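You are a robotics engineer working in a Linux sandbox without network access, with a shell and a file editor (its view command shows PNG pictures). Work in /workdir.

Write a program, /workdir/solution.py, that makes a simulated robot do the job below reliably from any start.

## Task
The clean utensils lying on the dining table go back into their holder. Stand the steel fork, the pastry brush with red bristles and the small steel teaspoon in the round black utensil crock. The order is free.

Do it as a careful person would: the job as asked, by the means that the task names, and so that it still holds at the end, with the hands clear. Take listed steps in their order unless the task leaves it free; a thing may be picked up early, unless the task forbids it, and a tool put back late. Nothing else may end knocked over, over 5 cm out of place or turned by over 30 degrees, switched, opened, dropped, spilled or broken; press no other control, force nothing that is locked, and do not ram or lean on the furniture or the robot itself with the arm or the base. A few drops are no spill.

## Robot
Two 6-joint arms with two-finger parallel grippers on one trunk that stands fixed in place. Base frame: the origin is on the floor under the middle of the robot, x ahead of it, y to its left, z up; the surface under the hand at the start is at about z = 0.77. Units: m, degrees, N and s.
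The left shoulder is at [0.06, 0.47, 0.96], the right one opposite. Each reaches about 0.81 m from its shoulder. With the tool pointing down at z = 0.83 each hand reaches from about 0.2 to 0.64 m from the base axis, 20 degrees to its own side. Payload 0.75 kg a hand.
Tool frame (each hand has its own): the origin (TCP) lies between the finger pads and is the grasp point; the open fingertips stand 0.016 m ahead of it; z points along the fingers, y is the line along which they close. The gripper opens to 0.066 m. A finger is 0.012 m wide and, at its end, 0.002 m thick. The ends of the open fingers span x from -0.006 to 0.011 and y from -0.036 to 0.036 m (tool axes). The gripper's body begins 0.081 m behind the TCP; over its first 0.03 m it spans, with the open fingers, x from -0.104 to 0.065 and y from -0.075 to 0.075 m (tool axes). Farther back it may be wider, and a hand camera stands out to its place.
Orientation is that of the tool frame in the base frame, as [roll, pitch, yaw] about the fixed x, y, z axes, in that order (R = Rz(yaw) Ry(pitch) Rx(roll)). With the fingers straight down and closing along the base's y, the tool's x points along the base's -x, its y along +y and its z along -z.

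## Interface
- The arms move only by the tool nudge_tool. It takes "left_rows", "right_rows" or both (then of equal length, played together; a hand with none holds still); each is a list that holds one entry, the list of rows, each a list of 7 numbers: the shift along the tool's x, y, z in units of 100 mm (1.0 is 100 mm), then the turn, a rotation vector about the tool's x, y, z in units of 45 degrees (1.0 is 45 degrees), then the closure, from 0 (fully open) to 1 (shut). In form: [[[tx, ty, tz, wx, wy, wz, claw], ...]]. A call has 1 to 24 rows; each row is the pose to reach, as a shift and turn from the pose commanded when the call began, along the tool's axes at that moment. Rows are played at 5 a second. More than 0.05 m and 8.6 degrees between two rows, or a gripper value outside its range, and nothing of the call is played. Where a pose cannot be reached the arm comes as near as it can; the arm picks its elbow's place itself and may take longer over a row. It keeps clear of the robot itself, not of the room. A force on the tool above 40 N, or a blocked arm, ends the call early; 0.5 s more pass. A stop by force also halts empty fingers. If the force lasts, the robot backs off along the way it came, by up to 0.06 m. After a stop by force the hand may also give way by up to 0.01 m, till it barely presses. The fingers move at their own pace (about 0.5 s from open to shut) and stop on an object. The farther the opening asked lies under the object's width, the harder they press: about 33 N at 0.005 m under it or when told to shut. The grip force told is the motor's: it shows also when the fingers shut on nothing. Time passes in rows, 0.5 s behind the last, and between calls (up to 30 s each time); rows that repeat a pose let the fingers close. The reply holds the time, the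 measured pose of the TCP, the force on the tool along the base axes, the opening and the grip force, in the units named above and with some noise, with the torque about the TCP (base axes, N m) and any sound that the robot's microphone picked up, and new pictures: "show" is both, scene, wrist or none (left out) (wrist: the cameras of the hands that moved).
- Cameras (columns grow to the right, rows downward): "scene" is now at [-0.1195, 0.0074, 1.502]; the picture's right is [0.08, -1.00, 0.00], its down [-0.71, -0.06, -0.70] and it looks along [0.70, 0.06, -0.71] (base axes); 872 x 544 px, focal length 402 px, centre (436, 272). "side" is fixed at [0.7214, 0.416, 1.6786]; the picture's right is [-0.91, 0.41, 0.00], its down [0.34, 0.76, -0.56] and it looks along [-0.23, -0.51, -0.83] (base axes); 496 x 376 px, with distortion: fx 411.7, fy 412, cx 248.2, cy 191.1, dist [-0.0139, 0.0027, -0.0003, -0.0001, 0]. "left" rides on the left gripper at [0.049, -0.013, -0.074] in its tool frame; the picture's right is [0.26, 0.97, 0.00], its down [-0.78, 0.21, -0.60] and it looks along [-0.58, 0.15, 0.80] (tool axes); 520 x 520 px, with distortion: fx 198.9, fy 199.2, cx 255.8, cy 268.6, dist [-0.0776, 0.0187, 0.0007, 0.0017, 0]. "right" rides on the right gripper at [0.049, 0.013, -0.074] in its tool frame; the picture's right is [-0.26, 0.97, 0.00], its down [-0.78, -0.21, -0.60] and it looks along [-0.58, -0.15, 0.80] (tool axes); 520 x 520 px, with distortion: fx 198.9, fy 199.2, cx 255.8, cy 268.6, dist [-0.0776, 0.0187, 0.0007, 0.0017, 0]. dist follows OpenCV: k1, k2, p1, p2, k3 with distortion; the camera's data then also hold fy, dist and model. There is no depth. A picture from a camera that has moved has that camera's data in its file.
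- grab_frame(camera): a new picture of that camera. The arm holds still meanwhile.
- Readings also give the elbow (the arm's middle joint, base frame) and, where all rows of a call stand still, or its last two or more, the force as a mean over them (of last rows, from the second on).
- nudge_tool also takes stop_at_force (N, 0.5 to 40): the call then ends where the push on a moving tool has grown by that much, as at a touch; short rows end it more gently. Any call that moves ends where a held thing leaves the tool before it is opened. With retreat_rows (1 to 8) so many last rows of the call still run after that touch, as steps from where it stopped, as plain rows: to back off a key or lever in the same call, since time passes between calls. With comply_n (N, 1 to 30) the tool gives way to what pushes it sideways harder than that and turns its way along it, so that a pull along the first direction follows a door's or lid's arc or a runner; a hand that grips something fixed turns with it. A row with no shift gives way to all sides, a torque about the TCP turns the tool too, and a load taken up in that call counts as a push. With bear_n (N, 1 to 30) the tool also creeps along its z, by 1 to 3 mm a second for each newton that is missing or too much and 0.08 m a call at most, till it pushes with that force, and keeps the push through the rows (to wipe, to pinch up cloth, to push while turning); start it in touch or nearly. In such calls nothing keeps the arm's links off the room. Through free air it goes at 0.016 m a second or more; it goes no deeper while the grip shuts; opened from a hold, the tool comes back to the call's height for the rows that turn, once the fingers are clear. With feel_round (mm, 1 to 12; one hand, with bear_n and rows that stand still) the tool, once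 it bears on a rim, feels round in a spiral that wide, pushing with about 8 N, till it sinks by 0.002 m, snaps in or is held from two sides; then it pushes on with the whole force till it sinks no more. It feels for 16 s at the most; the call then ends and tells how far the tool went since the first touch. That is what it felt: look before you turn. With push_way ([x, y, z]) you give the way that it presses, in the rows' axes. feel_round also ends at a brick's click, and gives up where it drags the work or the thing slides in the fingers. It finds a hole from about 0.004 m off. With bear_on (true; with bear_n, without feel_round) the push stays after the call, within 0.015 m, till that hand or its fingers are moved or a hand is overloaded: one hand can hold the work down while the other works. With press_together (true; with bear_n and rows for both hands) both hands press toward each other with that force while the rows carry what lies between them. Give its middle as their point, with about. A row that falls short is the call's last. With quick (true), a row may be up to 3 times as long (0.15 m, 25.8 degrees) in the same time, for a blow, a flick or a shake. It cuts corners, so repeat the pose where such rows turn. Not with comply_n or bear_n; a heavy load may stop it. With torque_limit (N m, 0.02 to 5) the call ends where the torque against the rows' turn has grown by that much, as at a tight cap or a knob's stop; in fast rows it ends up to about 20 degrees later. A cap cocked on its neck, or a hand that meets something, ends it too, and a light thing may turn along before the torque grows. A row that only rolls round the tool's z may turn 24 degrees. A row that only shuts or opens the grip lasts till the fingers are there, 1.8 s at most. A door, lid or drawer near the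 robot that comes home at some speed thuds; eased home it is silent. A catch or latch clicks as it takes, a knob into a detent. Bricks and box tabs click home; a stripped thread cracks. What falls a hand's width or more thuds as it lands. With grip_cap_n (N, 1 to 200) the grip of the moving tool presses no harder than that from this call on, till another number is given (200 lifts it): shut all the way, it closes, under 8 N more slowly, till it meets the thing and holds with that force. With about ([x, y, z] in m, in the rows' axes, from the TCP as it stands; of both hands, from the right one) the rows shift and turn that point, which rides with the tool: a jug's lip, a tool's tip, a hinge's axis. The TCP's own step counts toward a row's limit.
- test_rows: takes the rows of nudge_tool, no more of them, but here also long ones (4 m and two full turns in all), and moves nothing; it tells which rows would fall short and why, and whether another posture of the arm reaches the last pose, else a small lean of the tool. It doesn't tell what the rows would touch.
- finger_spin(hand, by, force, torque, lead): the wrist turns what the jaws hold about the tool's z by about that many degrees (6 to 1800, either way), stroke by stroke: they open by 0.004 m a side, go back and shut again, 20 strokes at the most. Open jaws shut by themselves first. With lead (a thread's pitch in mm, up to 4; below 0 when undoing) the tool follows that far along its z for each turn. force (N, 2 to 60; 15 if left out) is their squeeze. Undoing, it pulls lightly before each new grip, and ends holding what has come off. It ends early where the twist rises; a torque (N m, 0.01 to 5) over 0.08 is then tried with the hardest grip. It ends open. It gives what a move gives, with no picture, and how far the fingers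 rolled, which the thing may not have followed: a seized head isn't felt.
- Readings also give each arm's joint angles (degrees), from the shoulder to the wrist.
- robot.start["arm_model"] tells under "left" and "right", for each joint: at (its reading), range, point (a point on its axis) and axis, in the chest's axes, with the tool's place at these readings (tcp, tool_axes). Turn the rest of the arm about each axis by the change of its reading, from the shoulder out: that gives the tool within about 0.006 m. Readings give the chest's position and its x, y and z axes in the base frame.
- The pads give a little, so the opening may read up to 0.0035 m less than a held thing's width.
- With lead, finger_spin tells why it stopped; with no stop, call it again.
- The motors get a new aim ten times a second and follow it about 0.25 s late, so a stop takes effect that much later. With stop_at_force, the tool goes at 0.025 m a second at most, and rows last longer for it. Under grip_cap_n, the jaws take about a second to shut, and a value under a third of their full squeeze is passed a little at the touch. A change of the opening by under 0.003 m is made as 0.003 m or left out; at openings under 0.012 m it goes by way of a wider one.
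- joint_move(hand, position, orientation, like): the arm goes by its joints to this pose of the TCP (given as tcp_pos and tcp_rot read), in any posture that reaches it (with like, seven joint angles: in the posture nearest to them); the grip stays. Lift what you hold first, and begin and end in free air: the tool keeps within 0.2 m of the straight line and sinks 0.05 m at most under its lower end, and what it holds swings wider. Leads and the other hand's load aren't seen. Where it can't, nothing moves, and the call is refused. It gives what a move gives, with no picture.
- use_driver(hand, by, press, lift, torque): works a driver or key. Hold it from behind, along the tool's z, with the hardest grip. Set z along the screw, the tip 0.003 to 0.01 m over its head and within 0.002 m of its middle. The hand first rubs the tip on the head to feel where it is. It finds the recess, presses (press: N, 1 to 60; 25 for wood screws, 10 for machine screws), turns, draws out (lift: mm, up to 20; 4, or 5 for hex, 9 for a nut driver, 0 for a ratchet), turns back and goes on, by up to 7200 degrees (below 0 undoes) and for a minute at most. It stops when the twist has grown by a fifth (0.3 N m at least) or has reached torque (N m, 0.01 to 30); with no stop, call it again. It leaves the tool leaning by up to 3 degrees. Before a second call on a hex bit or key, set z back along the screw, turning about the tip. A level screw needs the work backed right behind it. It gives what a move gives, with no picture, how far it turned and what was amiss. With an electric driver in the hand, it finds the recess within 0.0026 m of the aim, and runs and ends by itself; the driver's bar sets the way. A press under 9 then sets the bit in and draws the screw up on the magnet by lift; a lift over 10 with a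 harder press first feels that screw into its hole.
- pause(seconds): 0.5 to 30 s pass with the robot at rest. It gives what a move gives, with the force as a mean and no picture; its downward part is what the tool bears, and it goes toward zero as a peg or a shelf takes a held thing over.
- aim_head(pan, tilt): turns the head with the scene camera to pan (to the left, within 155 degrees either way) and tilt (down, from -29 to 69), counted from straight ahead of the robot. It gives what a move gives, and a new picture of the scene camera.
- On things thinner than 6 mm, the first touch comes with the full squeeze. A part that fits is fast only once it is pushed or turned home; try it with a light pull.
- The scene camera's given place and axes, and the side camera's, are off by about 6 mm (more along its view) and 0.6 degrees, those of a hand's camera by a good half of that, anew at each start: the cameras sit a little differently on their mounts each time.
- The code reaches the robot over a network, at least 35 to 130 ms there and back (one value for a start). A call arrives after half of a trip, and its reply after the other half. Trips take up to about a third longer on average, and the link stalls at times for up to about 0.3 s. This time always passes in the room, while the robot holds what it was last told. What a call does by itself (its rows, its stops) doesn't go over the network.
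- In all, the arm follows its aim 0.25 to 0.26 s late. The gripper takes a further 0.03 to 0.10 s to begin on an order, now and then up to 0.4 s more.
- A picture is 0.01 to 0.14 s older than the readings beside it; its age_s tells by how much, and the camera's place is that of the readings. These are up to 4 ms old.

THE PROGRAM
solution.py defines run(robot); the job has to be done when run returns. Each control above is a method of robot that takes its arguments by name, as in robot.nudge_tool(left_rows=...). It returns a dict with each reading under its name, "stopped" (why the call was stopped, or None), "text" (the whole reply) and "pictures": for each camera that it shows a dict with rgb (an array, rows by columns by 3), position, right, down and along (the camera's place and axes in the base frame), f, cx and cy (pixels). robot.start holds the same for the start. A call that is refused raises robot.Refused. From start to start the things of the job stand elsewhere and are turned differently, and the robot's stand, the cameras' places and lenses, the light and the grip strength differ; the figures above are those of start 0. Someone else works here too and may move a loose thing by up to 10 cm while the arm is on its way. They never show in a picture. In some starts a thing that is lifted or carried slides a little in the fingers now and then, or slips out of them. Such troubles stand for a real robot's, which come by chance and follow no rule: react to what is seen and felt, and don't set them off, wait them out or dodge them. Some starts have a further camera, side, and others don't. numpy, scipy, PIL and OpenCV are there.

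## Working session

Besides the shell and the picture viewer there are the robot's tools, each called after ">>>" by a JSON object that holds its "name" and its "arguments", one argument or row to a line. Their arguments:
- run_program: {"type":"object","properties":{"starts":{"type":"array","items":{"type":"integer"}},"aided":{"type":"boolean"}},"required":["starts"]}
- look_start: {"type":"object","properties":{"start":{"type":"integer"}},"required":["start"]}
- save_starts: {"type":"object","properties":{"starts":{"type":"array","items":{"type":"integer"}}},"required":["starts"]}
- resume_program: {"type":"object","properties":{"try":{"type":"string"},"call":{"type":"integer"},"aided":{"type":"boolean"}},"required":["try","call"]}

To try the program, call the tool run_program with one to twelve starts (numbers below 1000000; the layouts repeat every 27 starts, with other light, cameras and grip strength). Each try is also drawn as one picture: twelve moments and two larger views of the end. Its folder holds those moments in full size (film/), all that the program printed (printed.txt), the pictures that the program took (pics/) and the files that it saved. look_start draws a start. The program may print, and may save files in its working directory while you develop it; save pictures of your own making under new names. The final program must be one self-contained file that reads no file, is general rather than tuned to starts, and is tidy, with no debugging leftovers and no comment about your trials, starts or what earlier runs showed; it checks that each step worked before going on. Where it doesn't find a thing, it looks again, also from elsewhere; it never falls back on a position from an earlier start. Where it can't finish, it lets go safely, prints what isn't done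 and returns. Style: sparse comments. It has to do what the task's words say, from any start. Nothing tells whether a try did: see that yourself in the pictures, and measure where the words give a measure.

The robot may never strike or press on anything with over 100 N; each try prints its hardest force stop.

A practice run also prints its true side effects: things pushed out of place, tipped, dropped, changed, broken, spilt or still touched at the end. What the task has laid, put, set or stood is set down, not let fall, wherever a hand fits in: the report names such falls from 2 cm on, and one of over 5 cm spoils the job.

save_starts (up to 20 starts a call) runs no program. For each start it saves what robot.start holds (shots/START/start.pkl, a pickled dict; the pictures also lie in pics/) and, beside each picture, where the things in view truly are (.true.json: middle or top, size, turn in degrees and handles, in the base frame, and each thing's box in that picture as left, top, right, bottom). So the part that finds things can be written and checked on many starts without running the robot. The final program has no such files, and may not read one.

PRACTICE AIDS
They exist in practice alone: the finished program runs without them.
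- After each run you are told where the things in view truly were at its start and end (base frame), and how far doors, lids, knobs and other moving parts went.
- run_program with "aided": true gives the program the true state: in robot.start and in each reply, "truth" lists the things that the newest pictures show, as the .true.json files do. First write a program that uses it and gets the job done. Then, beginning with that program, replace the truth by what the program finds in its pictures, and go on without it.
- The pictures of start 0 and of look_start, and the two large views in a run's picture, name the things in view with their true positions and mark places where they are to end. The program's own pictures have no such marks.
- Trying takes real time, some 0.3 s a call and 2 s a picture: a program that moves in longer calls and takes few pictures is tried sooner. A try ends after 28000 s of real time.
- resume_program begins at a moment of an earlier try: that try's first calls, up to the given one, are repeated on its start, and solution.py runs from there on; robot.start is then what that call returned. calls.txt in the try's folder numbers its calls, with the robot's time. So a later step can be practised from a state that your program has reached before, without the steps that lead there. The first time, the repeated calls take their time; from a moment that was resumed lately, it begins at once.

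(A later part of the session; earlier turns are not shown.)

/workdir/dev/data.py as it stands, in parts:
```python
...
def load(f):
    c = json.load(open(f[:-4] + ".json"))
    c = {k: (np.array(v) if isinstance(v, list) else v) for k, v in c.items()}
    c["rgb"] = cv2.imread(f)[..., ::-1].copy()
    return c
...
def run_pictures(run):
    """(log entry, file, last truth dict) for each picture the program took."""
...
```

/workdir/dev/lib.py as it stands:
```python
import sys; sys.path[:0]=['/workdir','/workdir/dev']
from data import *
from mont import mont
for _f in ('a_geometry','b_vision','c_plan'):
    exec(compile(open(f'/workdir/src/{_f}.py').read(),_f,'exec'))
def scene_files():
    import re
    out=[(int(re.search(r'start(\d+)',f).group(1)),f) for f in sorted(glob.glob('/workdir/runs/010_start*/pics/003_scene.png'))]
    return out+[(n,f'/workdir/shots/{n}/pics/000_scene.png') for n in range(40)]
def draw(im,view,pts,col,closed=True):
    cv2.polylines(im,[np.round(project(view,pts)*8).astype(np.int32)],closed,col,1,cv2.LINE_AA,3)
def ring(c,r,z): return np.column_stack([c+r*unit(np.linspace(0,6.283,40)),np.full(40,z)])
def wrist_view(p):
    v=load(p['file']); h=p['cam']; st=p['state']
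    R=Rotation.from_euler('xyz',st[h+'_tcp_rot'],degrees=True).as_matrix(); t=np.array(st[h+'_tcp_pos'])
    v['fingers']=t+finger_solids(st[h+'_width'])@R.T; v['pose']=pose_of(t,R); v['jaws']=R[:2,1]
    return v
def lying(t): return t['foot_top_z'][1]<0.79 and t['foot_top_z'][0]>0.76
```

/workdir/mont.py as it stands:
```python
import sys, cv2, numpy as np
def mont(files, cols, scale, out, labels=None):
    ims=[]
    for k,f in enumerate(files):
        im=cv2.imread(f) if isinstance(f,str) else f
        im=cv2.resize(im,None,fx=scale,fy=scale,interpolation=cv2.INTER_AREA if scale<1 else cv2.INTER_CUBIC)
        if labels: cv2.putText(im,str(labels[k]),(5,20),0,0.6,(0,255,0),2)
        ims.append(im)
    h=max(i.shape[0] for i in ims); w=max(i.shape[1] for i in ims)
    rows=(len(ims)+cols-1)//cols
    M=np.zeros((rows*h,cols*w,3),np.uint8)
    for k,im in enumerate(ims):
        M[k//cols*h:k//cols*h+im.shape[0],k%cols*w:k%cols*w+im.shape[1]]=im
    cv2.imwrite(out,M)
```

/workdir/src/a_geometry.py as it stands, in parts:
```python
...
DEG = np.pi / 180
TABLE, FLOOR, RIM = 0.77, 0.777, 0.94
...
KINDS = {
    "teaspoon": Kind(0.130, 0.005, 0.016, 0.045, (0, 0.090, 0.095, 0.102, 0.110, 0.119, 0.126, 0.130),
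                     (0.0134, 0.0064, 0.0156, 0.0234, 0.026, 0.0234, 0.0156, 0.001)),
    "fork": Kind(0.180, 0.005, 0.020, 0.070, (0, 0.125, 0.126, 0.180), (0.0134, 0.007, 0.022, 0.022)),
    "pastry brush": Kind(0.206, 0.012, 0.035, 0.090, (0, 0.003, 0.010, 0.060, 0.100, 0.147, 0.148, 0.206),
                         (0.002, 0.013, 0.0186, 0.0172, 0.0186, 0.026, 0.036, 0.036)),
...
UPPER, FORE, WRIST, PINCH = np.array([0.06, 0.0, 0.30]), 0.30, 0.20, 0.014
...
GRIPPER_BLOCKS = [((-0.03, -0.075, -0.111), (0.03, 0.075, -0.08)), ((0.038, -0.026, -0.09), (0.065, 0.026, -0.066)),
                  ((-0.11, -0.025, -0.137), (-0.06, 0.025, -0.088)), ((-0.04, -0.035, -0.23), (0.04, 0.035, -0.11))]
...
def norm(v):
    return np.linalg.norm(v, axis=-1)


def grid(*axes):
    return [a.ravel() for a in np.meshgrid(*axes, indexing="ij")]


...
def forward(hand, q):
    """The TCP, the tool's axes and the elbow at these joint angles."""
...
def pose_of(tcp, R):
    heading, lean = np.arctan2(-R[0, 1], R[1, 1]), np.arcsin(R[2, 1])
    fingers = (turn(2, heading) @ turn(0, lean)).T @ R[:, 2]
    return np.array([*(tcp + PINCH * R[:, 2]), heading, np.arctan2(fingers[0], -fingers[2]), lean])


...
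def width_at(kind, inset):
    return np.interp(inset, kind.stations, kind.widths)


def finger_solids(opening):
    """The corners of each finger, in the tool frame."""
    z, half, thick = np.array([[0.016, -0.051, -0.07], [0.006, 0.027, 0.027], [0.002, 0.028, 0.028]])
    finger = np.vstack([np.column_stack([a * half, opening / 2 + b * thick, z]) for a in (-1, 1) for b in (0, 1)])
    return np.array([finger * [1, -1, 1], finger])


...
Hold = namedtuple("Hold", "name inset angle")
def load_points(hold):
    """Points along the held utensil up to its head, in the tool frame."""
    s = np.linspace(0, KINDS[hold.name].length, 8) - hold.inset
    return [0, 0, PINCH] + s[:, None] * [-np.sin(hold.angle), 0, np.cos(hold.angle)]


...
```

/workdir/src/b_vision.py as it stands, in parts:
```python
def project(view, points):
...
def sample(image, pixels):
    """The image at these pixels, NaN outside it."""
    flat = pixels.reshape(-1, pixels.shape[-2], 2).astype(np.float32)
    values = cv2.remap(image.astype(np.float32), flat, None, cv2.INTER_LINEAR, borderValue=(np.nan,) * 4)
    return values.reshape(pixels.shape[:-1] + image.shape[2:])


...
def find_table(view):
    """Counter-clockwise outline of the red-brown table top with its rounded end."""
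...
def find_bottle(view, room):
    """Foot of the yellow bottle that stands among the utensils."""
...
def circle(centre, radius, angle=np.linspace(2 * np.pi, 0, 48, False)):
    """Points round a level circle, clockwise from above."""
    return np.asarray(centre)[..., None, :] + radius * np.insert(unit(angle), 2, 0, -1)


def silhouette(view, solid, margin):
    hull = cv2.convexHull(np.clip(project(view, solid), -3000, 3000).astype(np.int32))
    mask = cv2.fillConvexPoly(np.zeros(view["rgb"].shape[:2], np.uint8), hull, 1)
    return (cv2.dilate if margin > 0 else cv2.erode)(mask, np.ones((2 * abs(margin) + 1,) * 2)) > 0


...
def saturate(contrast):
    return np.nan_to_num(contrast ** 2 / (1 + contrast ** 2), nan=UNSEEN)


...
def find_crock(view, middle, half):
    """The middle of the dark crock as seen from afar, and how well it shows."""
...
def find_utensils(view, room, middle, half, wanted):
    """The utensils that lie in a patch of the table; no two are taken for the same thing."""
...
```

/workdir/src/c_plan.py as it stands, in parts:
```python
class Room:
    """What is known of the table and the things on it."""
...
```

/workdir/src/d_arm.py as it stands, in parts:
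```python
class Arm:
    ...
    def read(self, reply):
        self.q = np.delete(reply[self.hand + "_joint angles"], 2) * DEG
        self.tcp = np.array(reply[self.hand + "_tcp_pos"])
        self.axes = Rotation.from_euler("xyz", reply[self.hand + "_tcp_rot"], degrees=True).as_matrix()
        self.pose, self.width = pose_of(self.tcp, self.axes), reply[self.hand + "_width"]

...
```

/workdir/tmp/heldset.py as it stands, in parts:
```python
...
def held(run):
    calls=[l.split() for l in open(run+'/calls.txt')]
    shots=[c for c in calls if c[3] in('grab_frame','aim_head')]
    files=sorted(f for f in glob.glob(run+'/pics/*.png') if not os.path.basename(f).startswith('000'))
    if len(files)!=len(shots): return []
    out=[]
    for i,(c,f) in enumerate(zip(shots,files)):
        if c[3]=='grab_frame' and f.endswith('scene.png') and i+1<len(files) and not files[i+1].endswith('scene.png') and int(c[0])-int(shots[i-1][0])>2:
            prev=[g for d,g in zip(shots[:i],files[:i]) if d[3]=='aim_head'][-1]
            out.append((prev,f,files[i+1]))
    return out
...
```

View /workdir/tmp/m.png

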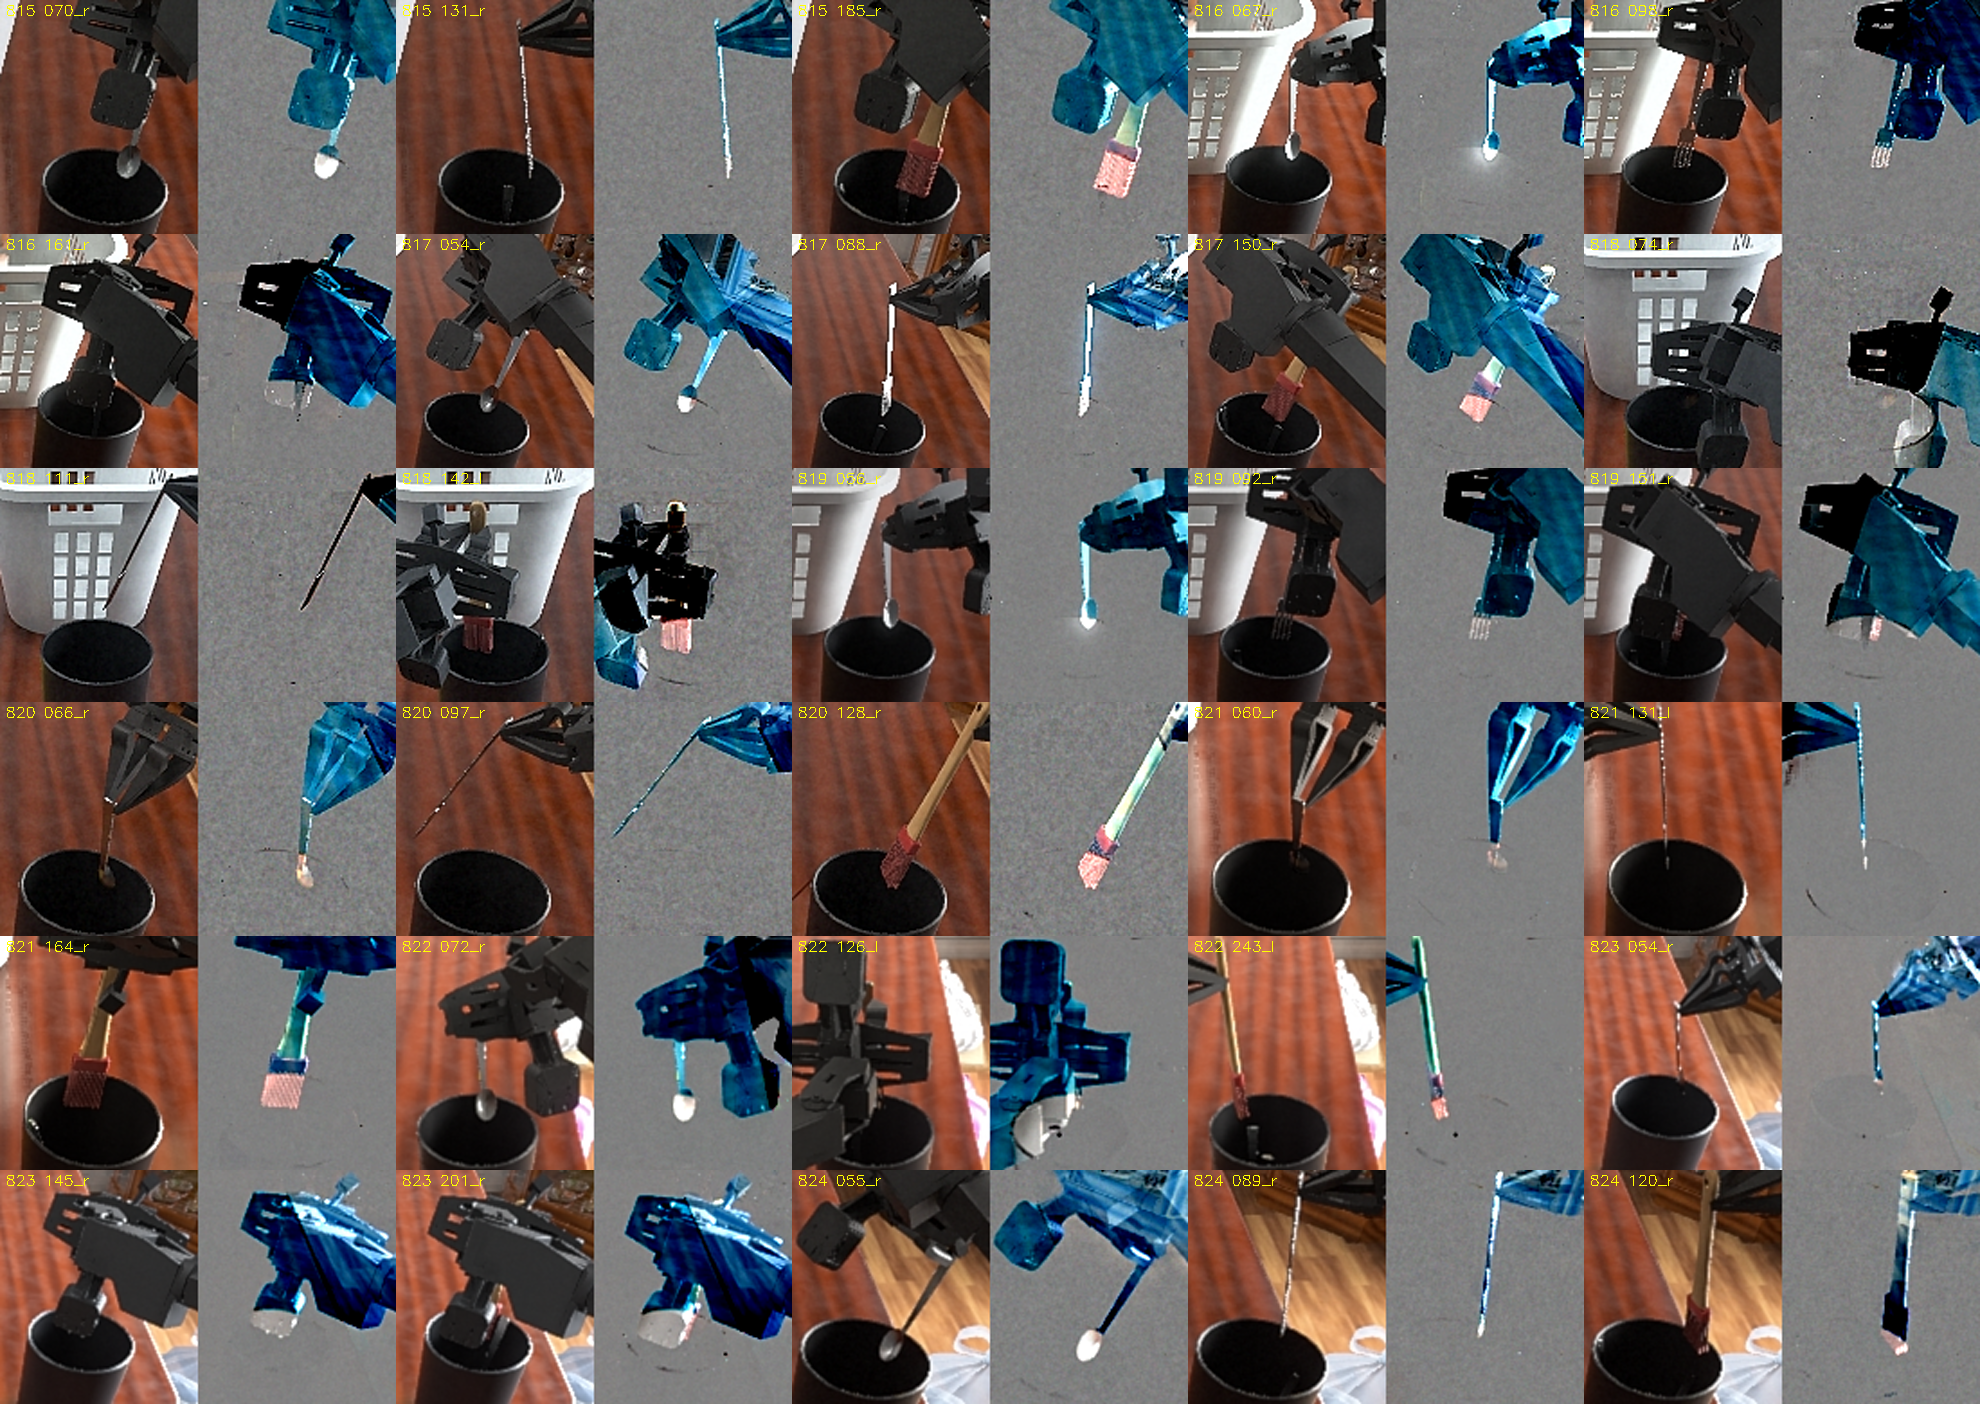

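```bash
cd /workdir && cat > tmp/droop.py <<'E'
exec(open('/workdir/dev/lib.py').read())
import os
out=[]
for r in sorted(glob.glob('runs/0[2-5]*_start*')):
    if not os.path.exists(r+'/log.pkl') or int(r[5:8])<29: continue
    try: P=run_pictures(r)
    except Exception as ex: print('skip',r); continue
    L=pickle.load(open(r+'/log.pkl','rb'))
    back=None
    for i,p in enumerate(P):
        if p['name']=='aim_head': back=p['file']
        if p['cam']=='scene' and p['name']=='grab_frame' and p['where'].endswith('crock_moved') and back:
            rel=[e['data']['release'] for e in L[:p['n']-1] if 'release' in e.get('data',{})]
            if not rel: continue
            way,hold=rel[-1]; st=p['state']
            hand=[e['hand'] for e in L[:p['n']] if 'hand' in e][-1]
            R=Rotation.from_euler('xyz',st[hand+'_tcp_rot'],degrees=True).as_matrix(); tcp=np.array(st[hand+'_tcp_pos'])
            pose=pose_of(tcp,R)
            if abs(pose[2]-way['top'][2])>0.02: continue
            t=p['truth'].get(hold['name'])
            touch=[e['data']['touch'] for e in L[:p['n']] if 'touch' in e.get('data',{})][-1]
            out.append(dict(run=r,file=p['file'],back=back,hand=hand,R=R,tcp=tcp,pose=pose,hold=hold,truth=t,q=np.delete(st[hand+'_joint angles'],2)*DEG,width=st[hand+'_width'],force=st[hand+'_grip_force'],touch=touch,aided=bool(p['truth']),n=p['n']))
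pickle.dump(out,open('tmp/droop.pkl','wb'))
print(len(out),sum(o['aided'] for o in out),sum(o['truth'] is not None for o in out))
print([o['truth'] for o in out if o['truth']][0])
E
python3 tmp/droop.py
```

```text
302 302 302
{'name': 'teaspoon', 'centre': [0.741, -0.197, 1.042], 'size': [0.13, 0.02, 0.005], 'yaw': 54.0, 'tilt': 110, 'foot_top_z': [0.979, 1.104]}
```

```bash
cd /workdir && cat > tmp/droop2.py <<'E'
exec(open('/workdir/dev/lib.py').read())
O=pickle.load(open('tmp/droop.pkl','rb'))
for o in O:
    h=o['hold']; t=o['truth']; K=KINDS[h['name']]
    # utensil's face normal is tilted by 'tilt' from up; at pick it was up, i.e. -z tool rotated
    a=h['angle']; planned=90-np.sign(a)*(o['pose'][4]+a)/DEG
    o['droop']=t['tilt']-planned
    pin=o['pose'][:3]; d=np.array(t['centre'])-pin; loc=o['R'].T@d
    o['ang2']=(abs(a)-np.sign(a)*np.arctan2(-loc[0],loc[2]))/DEG
for n in KINDS:
    D=np.array([o['droop'] for o in O if o['hold']['name']==n]); A=np.array([o['ang2'] for o in O if o['hold']['name']==n])
    print(n,len(D),np.percentile(D,[0,5,25,50,75,95,100]).round(0),np.percentile(A,[0,5,25,50,75,95,100]).round(0))
for o in sorted(O,key=lambda o:-abs(o['droop']))[:40]:
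    h=o['hold']; print(o['run'][5:],o['n'],h['name'][:4],'a%.0f in%.1f'%(h['angle']/DEG,h['inset']*1000),'droop %.0f ang2 %.0f'%(o['droop'],o['ang2']),'w%.4f f%.0f'%(o['width'],o['force']),'touch',np.round(np.array(o['touch'])*1000,1))
pickle.dump(O,open('tmp/droop.pkl','wb'))
E
python3 tmp/droop2.py
```

```text
teaspoon 114 [-6. -4. -1.  1.  4.  9. 26.] [-4. -3.  3.  5.  8. 13. 21.]
fork 92 [-8. -5. -2.  1.  3.  9. 25.] [-9. -8. -1.  2.  4.  9. 22.]
pastry brush 96 [-9. -5. -2.  0.  2.  4.  4.] [-9. -7. -3. -1.  1.  4.  9.]
038_start338 70 teas a54 in11.9 droop 26 ang2 13 w0.0107 f30 touch [-2.1 -2.  -3.1]
031_start297 109 fork a-65 in21.2 droop 25 ang2 22 w0.0108 f20 touch [ 1.2 -0.6  1.6]
040_start70005 47 teas a65 in11.4 droop 12 ang2 15 w0.0108 f33 touch [-2.6 -0.3 -2.6]
038_start570 40 teas a60 in14.3 droop 12 ang2 21 w0.0107 f32 touch [ 0.3 -0.1  1. ]
040_start70012 63 teas a70 in11.4 droop 11 ang2 13 w0.0108 f33 touch [-2.6  1.9 -1.9]
030_start277 99 fork a-65 in19.9 droop 11 ang2 14 w0.0107 f34 touch [-0.1 -0.1 -1.6]
055_start332 169 fork a75 in20.4 droop 10 ang2 -3 w0.0108 f34 touch [ 0.4  3.8 -5.4]
038_start565 59 teas a55 in14.7 droop 10 ang2 9 w0.0108 f22 touch [ 0.7 -1.8 -1.1]
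038_start568 49 teas a60 in13.6 droop 9 ang2 12 w0.0106 f33 touch [-0.4  0.9 -2. ]
039_start575 124 fork a75 in20.4 droop 9 ang2 -2 w0.0107 f33 touch [ 0.4  1.4 -5.2]
055_start710 83 fork a75 in20.2 droop 9 ang2 -2 w0.0107 f33 touch [ 0.2  2.6 -5.2]
055_start70012 50 teas a70 in14.2 droop 9 ang2 12 w0.0108 f34 touch [-1.8 -0.5 -2.1]
033_start351 43 teas a60 in10.2 droop 9 ang2 9 w0.0109 f32 touch [-3.8 -0.3 -2.8]
055_start567 97 fork a-75 in20.2 droop 9 ang2 2 w0.0108 f32 touch [ 0.2 -0.7  1.1]
030_start284 82 fork a60 in21.8 droop 9 ang2 12 w0.0107 f33 touch [1.8 0.2 1.2]
030_start273 92 fork a69 in19.9 droop 9 ang2 5 w0.0110 f26 touch [-0.1 -3.1  0.7]
029_start264 49 teas a65 in12.5 droop 9 ang2 11 w0.0108 f33 touch [-1.5 -0.9 -3.1]
053_start703 40 past a-72 in34.2 droop -9 ang2 -7 w0.0079 f31 touch [-0.8 -1.3 -0.3]
055_start575 128 fork a-75 in19.4 droop 8 ang2 -5 w0.0108 f33 touch [-0.6  0.  -7. ]
038_start567 88 teas a54 in16.2 droop 8 ang2 9 w0.0108 f32 touch [ 2.2  0.7 -3.7]
032_start348 201 fork a75 in19.5 droop 8 ang2 8 w0.0109 f33 touch [-0.5  1.4  0.6]
038_start558 104 fork a75 in24.0 droop -8 ang2 -2 w0.0108 f33 touch [ 4.  -0.3  4.4]
031_start303 93 fork a65 in19.7 droop 8 ang2 9 w0.0108 f33 touch [-0.3  0.6 -0.1]
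040_start70009 108 past a-60 in36.4 droop -8 ang2 -2 w0.0162 f33 touch [ 1.4 -0.8  1.7]
052_start703 18 past a-72 in33.7 droop -7 ang2 -5 w0.0077 f31 touch [-1.3 -3.3 -2.1]
040_start70012 118 fork a75 in21.2 droop 7 ang2 8 w0.0108 f33 touch [ 1.2 -2.7  0.4]
036_start561 48 teas a70 in11.5 droop 7 ang2 8 w0.0108 f26 touch [-2.5 -1.1 -2.2]
038_start558 47 teas a60 in14.0 droop 7 ang2 13 w0.0108 f34 touch [-0.  -1.8 -3.1]
055_start558 150 fork a75 in23.9 droop -7 ang2 -3 w0.0108 f33 touch [3.9 0.  4.9]
054_start703 34 past a-72 in34.8 droop -6 ang2 -5 w0.0077 f31 touch [-0.2 -2.4 -1.3]
038_start565 106 fork a-75 in21.6 droop -6 ang2 2 w0.0110 f22 touch [ 1.6 -2.   0.5]
032_start348 108 teas a75 in14.7 droop 6 ang2 7 w0.0109 f33 touch [0.7 2.2 0.5]
036_start553 76 teas a54 in20.0 droop 6 ang2 17 w0.0105 f33 touch [ 6.  -5.1  1.5]
030_start277 70 teas a55 in15.2 droop 6 ang2 5 w0.0108 f33 touch [ 1.2  1.  -0. ]
030_start289 42 teas a54 in19.8 droop 6 ang2 8 w0.0108 f32 touch [ 5.8 -0.   5.7]
033_start386 172 teas a-59 in17.9 droop -6 ang2 -3 w0.0108 f34 touch [ 3.9 -2.4  4.7]
040_start70001 102 fork a75 in22.5 droop 6 ang2 4 w0.0107 f33 touch [2.5 0.  3.5]
031_start303 150 past a65 in36.9 droop -6 ang2 -1 w0.0162 f33 touch [ 1.9 -2.1  0.7]
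030_start289 72 fork a70 in19.9 droop -6 ang2 2 w0.0108 f33 touch [-0.1  0.1  5.9]
040_start70003 77 fork a69 in25.0 droop -6 ang2 2 w0.0109 f31 touch [ 5.  -0.4  6. ]
```

```bash
cd /workdir && cat > tmp/hang.py <<'E'
def arm_solids(hand, q):
    """Convex parts of the arm and its shut gripper."""
    tcp, R, elbow = forward(hand, q)
    boxes = [np.column_stack(grid(*zip(low, high))) for low, high in GRIPPER_BLOCKS]
    cube = 0.035 * np.column_stack(grid(*[(-1, 1)] * 3))
    forearm = np.vstack([elbow + cube, tcp - WRIST * R[:, 2] + cube])
    return [tcp + part @ R.T for part in (*finger_solids(0.012), *boxes)] + [forearm]


def behind_arm(view, hand, q):
    return np.any([silhouette(view, solid, 5) for solid in arm_solids(hand, q)], 0)


def droop_scores(view, empty, hand, q, hold, DROOPS=np.arange(-10, 71, 2) * DEG):
    kind = KINDS[hold.name]
    change = cv2.GaussianBlur(np.abs(cv2.GaussianBlur(view["rgb"] - empty["rgb"].astype(np.float32), (0, 0), 0.7)).sum(-1), (0, 0), 0.8)
    noise = np.median(change)
    change = saturate(np.maximum(change - noise, 0) / (K1 * noise + K2))
    change[behind_arm(view, hand, q)] = np.nan
    droop, lean = grid(DROOPS, np.array([-5, -2.5, 0, 2.5, 5]) * DEG)
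    angle = hold.angle - np.sign(hold.angle) * droop
    s = np.arange(0.03, kind.length + 0.025, 0.005)
    way = np.column_stack([-np.sin(angle), lean, np.cos(angle)])
    tcp, R, _ = forward(hand, q)
    line = project(view, tcp + ([0, 0, PINCH] + (s - hold.inset)[:, None] * way[:, None]) @ R.T)
    step = line[:, 1:2] - line[:, :1]
    across = step[..., ::-1] * [-1, 1] / norm(step)[..., None] * (220 * width_at(kind, np.minimum(s, kind.length - 0.012)) + 4)[:, None]
    shifts = np.column_stack(grid(*[np.arange(-7.5, 8, 1.5)] * 2))
    on, left, right = [sample(change, line + side * across + shifts[:, None, None]) for side in (0, 1, -1)]
    ridge = on - np.fmax(left, right) * 0.7
    evidence = np.where(s < kind.length, ridge - 0.3, np.minimum(0.3 - ridge, 0))
    score = np.nansum(evidence, -1) * norm(step)[:, 0] - (norm(shifts)[:, None] / SH) ** 2 - (lean / (3 * DEG)) ** 2
    return DROOPS, score.max(0).reshape(len(DROOPS), -1).max(1)
K1,K2,SH=2,6,3
E
cat > tmp/hang_t.py <<'E'
exec(open('/workdir/dev/lib.py').read())
exec(open('/workdir/tmp/hang.py').read())
import time
O=pickle.load(open('tmp/droop.pkl','rb'))
res=[]
t0=time.time()
for o in O:
    v,e=load(o['file']),load(o['back'])
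    hold=Hold(**o['hold'])
    D,S=droop_scores(v,e,o['hand'],o['q'],hold)
    P=S-PR*np.minimum(np.abs(D)/(10*DEG),2) if (PR:=2) else S
    k=P.argmax(); near=np.abs(D)<7*DEG
    tcp,R,_=forward(o['hand'],o['q'])
    px=project(v,tcp+load_points(hold)@R.T).astype(int); vis=1-behind_arm(v,o['hand'],o['q'])[px[:,1],px[:,0]].mean()
    ray=tcp-v['position']; side=abs(ray@R[:,1])/norm(ray)
    res.append(dict(o,est=D[k]/DEG,best=S[k],gain=S[k]-S[near].max(),vis=vis,side=side,S=S))
print((time.time()-t0)/len(O))
pickle.dump(res,open('tmp/hang.pkl','wb'))
def show(o): print(o['run'][5:],o['n'],o['hold']['name'][:4],'a%.0f'%(o['hold']['angle']/DEG),'droop %.0f ang2 %.0f est %.0f best %.0f gain %.0f vis %.2f side %.2f'%(o['droop'],o['ang2'],o['est'],o['best'],o['gain'],o['vis'],o['side']))
print('largest est'); [show(o) for o in sorted(res,key=lambda o:-o['est'])[:30]]
print('largest true'); [show(o) for o in sorted(res,key=lambda o:-o['droop'])[:8]]
print('vis',np.percentile([o['vis'] for o in res],[10,20,30,50,70]),'best',np.percentile([o['best'] for o in res],[5,10,20,30,50,70]).round())
g=[o for o in res if o['best']>8]; print(len(g),np.percentile([o['est']-o['droop'] for o in g],[0,5,25,50,75,95,100]).round())
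E
python3 tmp/hang_t.py
```

```text
0.10779559059648325
largest est
031_start319 47 teas a55 droop 3 ang2 12 est 30 best 0 gain 5 vis 0.50 side 0.60
030_start273 92 fork a69 droop 9 ang2 5 est 12 best 3 gain 2 vis 0.25 side 0.15
030_start277 99 fork a-65 droop 11 ang2 14 est 10 best 47 gain 6 vis 0.75 side 0.87
030_start284 82 fork a60 droop 9 ang2 12 est 10 best 39 gain 5 vis 0.75 side 0.77
031_start314 92 fork a75 droop 1 ang2 -2 est 10 best 7 gain 1 vis 0.12 side 0.17
039_start575 124 fork a75 droop 9 ang2 -2 est 10 best 23 gain 4 vis 0.62 side 0.87
040_start70012 118 fork a75 droop 7 ang2 8 est 10 best 44 gain 2 vis 0.75 side 0.87
046_start611 123 teas a69 droop 4 ang2 6 est 10 best 12 gain 2 vis 0.00 side 0.24
055_start575 128 fork a-75 droop 8 ang2 -5 est 10 best 23 gain 2 vis 0.62 side 0.88
031_start303 93 fork a65 droop 8 ang2 9 est 8 best 24 gain 1 vis 0.75 side 0.88
031_start305 72 fork a-65 droop 3 ang2 5 est 8 best 1 gain 0 vis 0.25 side 0.19
032_start348 201 fork a75 droop 8 ang2 8 est 8 best 39 gain 1 vis 0.75 side 0.84
038_start338 70 teas a54 droop 26 ang2 13 est 8 best 25 gain 1 vis 0.75 side 0.63
038_start565 59 teas a55 droop 10 ang2 9 est 8 best 22 gain 1 vis 0.62 side 0.45
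038_start570 40 teas a60 droop 12 ang2 21 est 8 best 13 gain 1 vis 0.62 side 0.85
040_start70002 153 fork a-75 droop 2 ang2 5 est 8 best 8 gain 1 vis 0.38 side 0.07
040_start70012 63 teas a70 droop 11 ang2 13 est 8 best 13 gain 1 vis 0.00 side 0.17
055_start332 169 fork a75 droop 10 ang2 -3 est 8 best 39 gain 2 vis 0.75 side 0.90
055_start710 83 fork a75 droop 9 ang2 -2 est 8 best 36 gain 7 vis 0.75 side 0.90
029_start252 49 teas a75 droop -0 ang2 1 est 6 best 3 gain 0 vis 0.00 side 0.20
030_start277 185 past a-65 droop 4 ang2 6 est 6 best 61 gain 0 vis 0.75 side 0.82
031_start308 129 past a-60 droop 3 ang2 -3 est 6 best 30 gain 0 vis 0.50 side 0.30
036_start561 48 teas a70 droop 7 ang2 8 est 6 best 24 gain 0 vis 0.62 side 0.77
040_start70001 57 teas a70 droop 2 ang2 10 est 6 best 6 gain 0 vis 0.62 side 0.80
029_start260 66 teas a70 droop 4 ang2 6 est 4 best 20 gain 0 vis 0.62 side 0.33
029_start267 45 teas a75 droop 1 ang2 0 est 4 best 3 gain -0 vis 0.62 side 0.77
030_start274 44 teas a54 droop 1 ang2 10 est 4 best 20 gain 0 vis 0.62 side 0.83
030_start285 67 fork a80 droop 4 ang2 4 est 4 best 31 gain 0 vis 0.75 side 0.89
030_start285 140 past a80 droop 2 ang2 1 est 4 best 46 gain -0 vis 0.75 side 0.86
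030_start289 42 teas a54 droop 6 ang2 8 est 4 best 21 gain 0 vis 0.50 side 0.44
largest true
038_start338 70 teas a54 droop 26 ang2 13 est 8 best 25 gain 1 vis 0.75 side 0.63
031_start297 109 fork a-65 droop 25 ang2 22 est 0 best -1 gain -0 vis 0.25 side 0.19
040_start70005 47 teas a65 droop 12 ang2 15 est 2 best 25 gain 0 vis 0.62 side 0.35
038_start570 40 teas a60 droop 12 ang2 21 est 8 best 13 gain 1 vis 0.62 side 0.85
040_start70012 63 teas a70 droop 11 ang2 13 est 8 best 13 gain 1 vis 0.00 side 0.17
030_start277 99 fork a-65 droop 11 ang2 14 est 10 best 47 gain 6 vis 0.75 side 0.87
055_start332 169 fork a75 droop 10 ang2 -3 est 8 best 39 gain 2 vis 0.75 side 0.90
038_start565 59 teas a55 droop 10 ang2 9 est 8 best 22 gain 1 vis 0.62 side 0.45
vis [0.     0.125  0.1625 0.625  0.7125] best [ 0.  0.  1.  6. 16. 26.]
197 [-18.  -7.  -3.  -1.   1.   4.  11.]
```

```bash
cd /workdir && cat > tmp/hang_v.py <<'E'
exec(open('/workdir/dev/lib.py').read())
exec(open('/workdir/tmp/hang.py').read())
res=pickle.load(open('tmp/hang.pkl','rb'))
sel=[o for o in res if (o['run'][5:],o['n']) in [('031_start319',47),('031_start297',109),('038_start338',70),('030_start273',92),('040_start70005',47),('029_start267',45),('040_start70001',57)]]+[o for o in res if o['best']<3][::9]
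ims=[]
for o in sel[:18]:
    v,e=load(o['file']),load(o['back']); hold=Hold(**o['hold'])
    d=np.clip(128+2*(v['rgb'].astype(int)-e['rgb']),0,255).astype(np.uint8)[...,::-1].copy()
    m=behind_arm(v,o['hand'],o['q']); 
    tcp,R,_=forward(o['hand'],o['q']); px=project(v,tcp+load_points(hold)@R.T)
    u=px[3].astype(int); 
    big=cv2.resize(d,None,fx=2.5,fy=2.5,interpolation=cv2.INTER_CUBIC)
    cs,_=cv2.findContours(cv2.resize(m.astype(np.uint8),None,fx=2.5,fy=2.5,interpolation=cv2.INTER_NEAREST),cv2.RETR_LIST,cv2.CHAIN_APPROX_NONE); cv2.drawContours(big,cs,-1,(0,255,0),1)
    for p in px: cv2.circle(big,tuple((p*2.5+0.75).astype(int)),2,(0,0,255),-1)
    big=np.pad(big,((200,200),(200,200),(0,0))); c=(u*2.5).astype(int)+200
    im=big[c[1]-190:c[1]+170,c[0]-160:c[0]+160].copy()
    cv2.putText(im,o['run'][14:]+' d%.0f e%.0f b%.0f'%(o['droop'],o['est'],o['best']),(5,15),0,0.55,(0,255,255),2); ims.append(im)
while len(ims)%6: ims.append(np.zeros_like(ims[0]))
cv2.imwrite('tmp/m.png',np.vstack([np.hstack(ims[i:i+6]) for i in range(0,len(ims),6)]))
E
python3 tmp/hang_v.py
```

```text
(no output)
```

View /workdir/tmp/m.png

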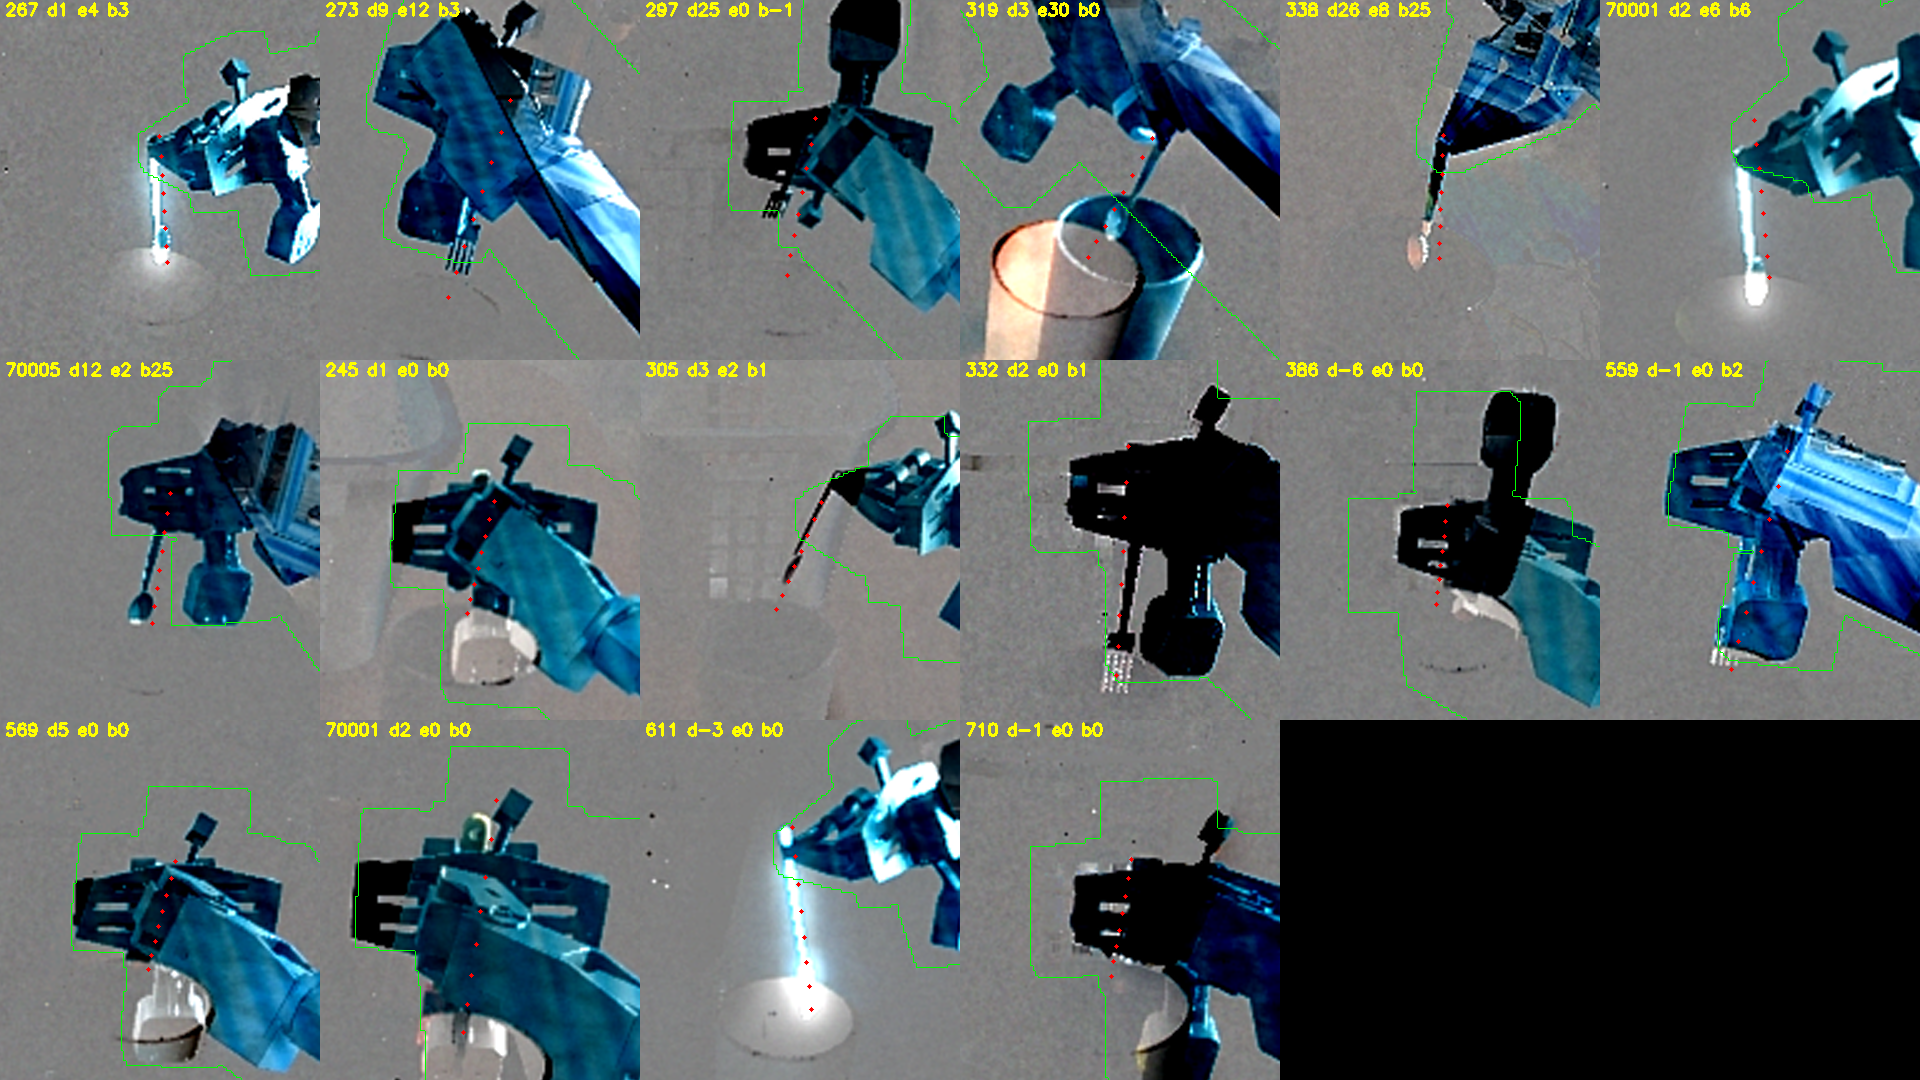

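```bash
cd /workdir && cat > tmp/hang_p.py <<'E'
exec(open('/workdir/dev/lib.py').read())
exec(open('/workdir/tmp/hang.py').read())
res=pickle.load(open('tmp/hang.pkl','rb'))
out=[]
cache={}
for o in res:
    if int(o['run'][5:8])<36: continue
    L=cache.get(o['run']) or pickle.load(open(o['run']+'/log.pkl','rb')); cache={o['run']:L}
    h=o['hand']; qs=[]
    for e in L[:o['n']-1][::-1]:
        if 'left_tcp_pos' not in e['reply']: continue
        qs.append(np.delete(e['reply'][h+'_joint angles'],2)*DEG)
        if 'travel' not in e['where']: break
    qs=qs[::-1]
    if len(qs)<2: continue
    path=np.vstack([np.linspace(a,b,5)[1:] for a,b in zip(qs,qs[1:])])
    v=load(o['back']); hold=Hold(**o['hold'])
    Q=[]
    for q in path:
        tcp,R,_=forward(h,q); 
        m=behind_arm(v,h,q)
        def pts(d): return project(v,tcp+load_points(hold._replace(angle=hold.angle-np.sign(hold.angle)*d*DEG))@R.T)
        def vis(px): px=np.clip(px.astype(int),0,[871,543]); return 1-m[px[:,1],px[:,0]].mean()
        a,b=pts(0),pts(25)
        d=(a[-1]-a[0])/norm(a[-1]-a[0]); move=abs(np.cross(d,b[-1]-a[-1]))
        Q.append((min(vis(a),vis(b)),move/KINDS[hold.name].length*0.18,tcp[2]))
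    Q=np.array(Q); ok=(Q[:,0]>=0.49)&(Q[:,1]>8)&(Q[:,2]>0.88)
    ok2=(Q[:,0]>=0.37)&(Q[:,2]>0.88)
    out.append((ok[-1],ok.any(),ok2[-1],ok2.any(),hold.name=='fork'))
out=np.array(out); print(len(out),out.mean(0),out[out[:,-1]].mean(0))
E
python3 tmp/hang_p.py 2>&1 | tail -3; grep -n "def stand" -A62 src/e_job.py
```

```text
/workdir/tmp/hang_p.py:25: DeprecationWarning: Arrays of 2-dimensional vectors are deprecated. Use arrays of 3-dimensional vectors instead. (deprecated in NumPy 2.0)
  d=(a[-1]-a[0])/norm(a[-1]-a[0]); move=abs(np.cross(d,b[-1]-a[-1]))
170 [0.56470588 0.81764706 0.59411765 0.9        0.32941176] [0.55357143 0.80357143 0.57142857 0.875      1.        ]
214:    def stand(self, step):
215-        arm, room = self.pick(step.grasp, step.angles), self.room
216-        room.crock = self.crock_for_hand()
217-        name, way, rise = arm.load.hold.name, self.way_in(arm), 0.0
218-
219-        def level(share):
220-            return lowered(way, share) + rise * UP
221-
222-        self.travel(arm, way.top, 0.7)
223-        if self.crock_moved():
224-            way = self.way_in(arm)
225-            self.travel(arm, way.top, 0.7)
226-        try:
227-            for shares in ([0.35, 0.6], [0.6, 0.8, 0.87]):
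228-                arm.move([level(share) for share in shares], 0.4)
229-                rim = find_rim(arm.look(), room.crock)
230-                note("rim", rim)
231-                if rim is not None:
232-                    ahead = np.sign(way.pose[4]) * unit(way.pose[3])
233-                    room.crock = (self.crock_for_hand() + rim[:2] - 0.007 * ahead) / 2
234-                    rise, way = np.clip(rim[2] - RIM, -0.006, 0.008), self.way_in(arm, way.pose)
235-                elif shares[-1] == 0.6 and self.crock_moved():
236-                    raise Trouble("the crock has been moved")
237-            for tries_left in (2, 1, 0):
238-                arm.settle(level(0.87))
239-                if arm.pose[2] > level(0.87)[2] + 0.0075:
240-                    room.blocked.append(way.foot)
241-                    raise Trouble("it catches on the crock")
242-                arm.move([level(1)], 0.15, False)
243-                arm.check_load()
244-                if arm.pose[2] < level(1)[2] + 0.015 or not tries_left:
245-                    break
246-                # It rests on one of the others.
247-                room.blocked.append(way.foot)
248-                arm.move([level(0.78)], 0.3, False)
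249-                way = self.way_in(arm, way.pose)
250-                arm.move([level(0.78), level(0.87)], 0.3)
251-            debug_look(arm)
252-            arm.let_go(0.011)
253-            self.todo.remove(name)
254-            self.stood.add(name)
255-        finally:
256-            if not arm.load or arm.width < 0.003:
257-                room.standing[name] = way
258-            arm.move([level(0) if arm.load else arm.pose + 0.1 * UP], 0.4, False)
259-
260-    def advance(self, name):
261-        """Take the next step with this utensil; False if there is none."""
262-        room = self.room
263-        if name not in room.lying and name not in self.sought:
264-            self.search(name)
265-        if name not in room.lying:
266-            return False
267-        step = plan(room, name)
268-        note("plan", step and step._replace(**{"angles": None} if isinstance(step, Plan) else {}))
269-        if isinstance(step, Rake):
270-            self.tries[name] += 1
271-            room.failed.append(step.pose)
272-            self.rake(name, step)
273-        elif step:
274-            try:
275-                if step.taker:
276-                    self.relay(step)
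```

```bash
cd /workdir && cat > tmp/ghost.py <<'E'
exec(open('/workdir/dev/lib.py').read())
import os
run='runs/057_start822'
calls=[l.split() for l in open(run+'/calls.txt')]
shots=[c for c in calls if c[3] in('grab_frame','aim_head')]
files=sorted(f for f in glob.glob(run+'/pics/*.png') if not os.path.basename(f).startswith('000'))
F=[(c,f) for c,f in zip(shots,files) if c[3]=='aim_head']
room=None; ims=[]
for i,(c,f) in enumerate(F[:9]+F[-1:]):
    v=load(f); room=room or Room(find_table(v)); room.crock,_=find_crock(v,(0.62,0),(0.28,0.56)); room.bottle=find_bottle(v,room); room.lying={}
    fo=find_utensils(v,room,(0.55,room.middle),0.5,list(KINDS))
    print(c[:2],{k:(np.round(t.middle,3),round(t.yaw/DEG),round(t.score,3)) for k,t in fo.items()})
    im=v['rgb'][...,::-1].copy()
    for k,t in fo.items():
        p=project(v,np.array([*t.middle,TABLE])).astype(int); cv2.circle(im,tuple(p),3,(0,255,0),1); cv2.putText(im,k[0],tuple(p+5),0,0.5,(0,255,0),1)
    if i in (3,4,7,9): ims.append(cv2.resize(im[150:400,100:540],None,fx=2,fy=2))
cv2.imwrite('tmp/m.png',np.vstack([np.hstack(ims[:2]),np.hstack(ims[2:])]))
E
python3 tmp/ghost.py
```

```text
['3', '3.6'] {'teaspoon': (array([0.666, 0.27 ]), 52, np.float64(0.528)), 'fork': (array([0.394, 0.135]), 185, np.float64(0.593))}
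['14', '33.4'] {'teaspoon': (array([0.625, 0.342]), 52, np.float64(0.473)), 'fork': (array([0.395, 0.135]), 185, np.float64(0.591))}
['39', '83.2'] {'teaspoon': (array([0.462, 0.059]), 16, np.float64(0.537)), 'fork': (array([0.395, 0.135]), 185, np.float64(0.591))}
['69', '147.6'] {'teaspoon': (array([0.299, 0.37 ]), 263, np.float64(0.471)), 'fork': (array([0.394, 0.135]), 185, np.float64(0.593))}
['74', '162.0'] {'teaspoon': (array([0.299, 0.367]), 263, np.float64(0.472)), 'fork': (array([0.395, 0.135]), 185, np.float64(0.591))}
['79', '176.6'] {'teaspoon': (array([0.299, 0.367]), 263, np.float64(0.473)), 'fork': (array([0.395, 0.135]), 185, np.float64(0.591))}
['84', '191.4'] {'teaspoon': (array([0.298, 0.36 ]), 264, np.float64(0.468)), 'fork': (array([0.395, 0.135]), 185, np.float64(0.592))}
['111', '241.5'] {'teaspoon': (array([0.298, 0.354]), 264, np.float64(0.46)), 'fork': (array([0.315, 0.467]), 254, np.float64(0.433))}
['116', '259.7'] {'teaspoon': (array([0.298, 0.354]), 264, np.float64(0.46)), 'fork': (array([0.315, 0.468]), 254, np.float64(0.434)), 'pastry brush': (array([0.479, 0.229]), 334, np.float64(0.417))}
['262', '695.4'] {'teaspoon': (array([0.298, 0.352]), 264, np.float64(0.46)), 'fork': (array([0.315, 0.468]), 254, np.float64(0.432))}
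```

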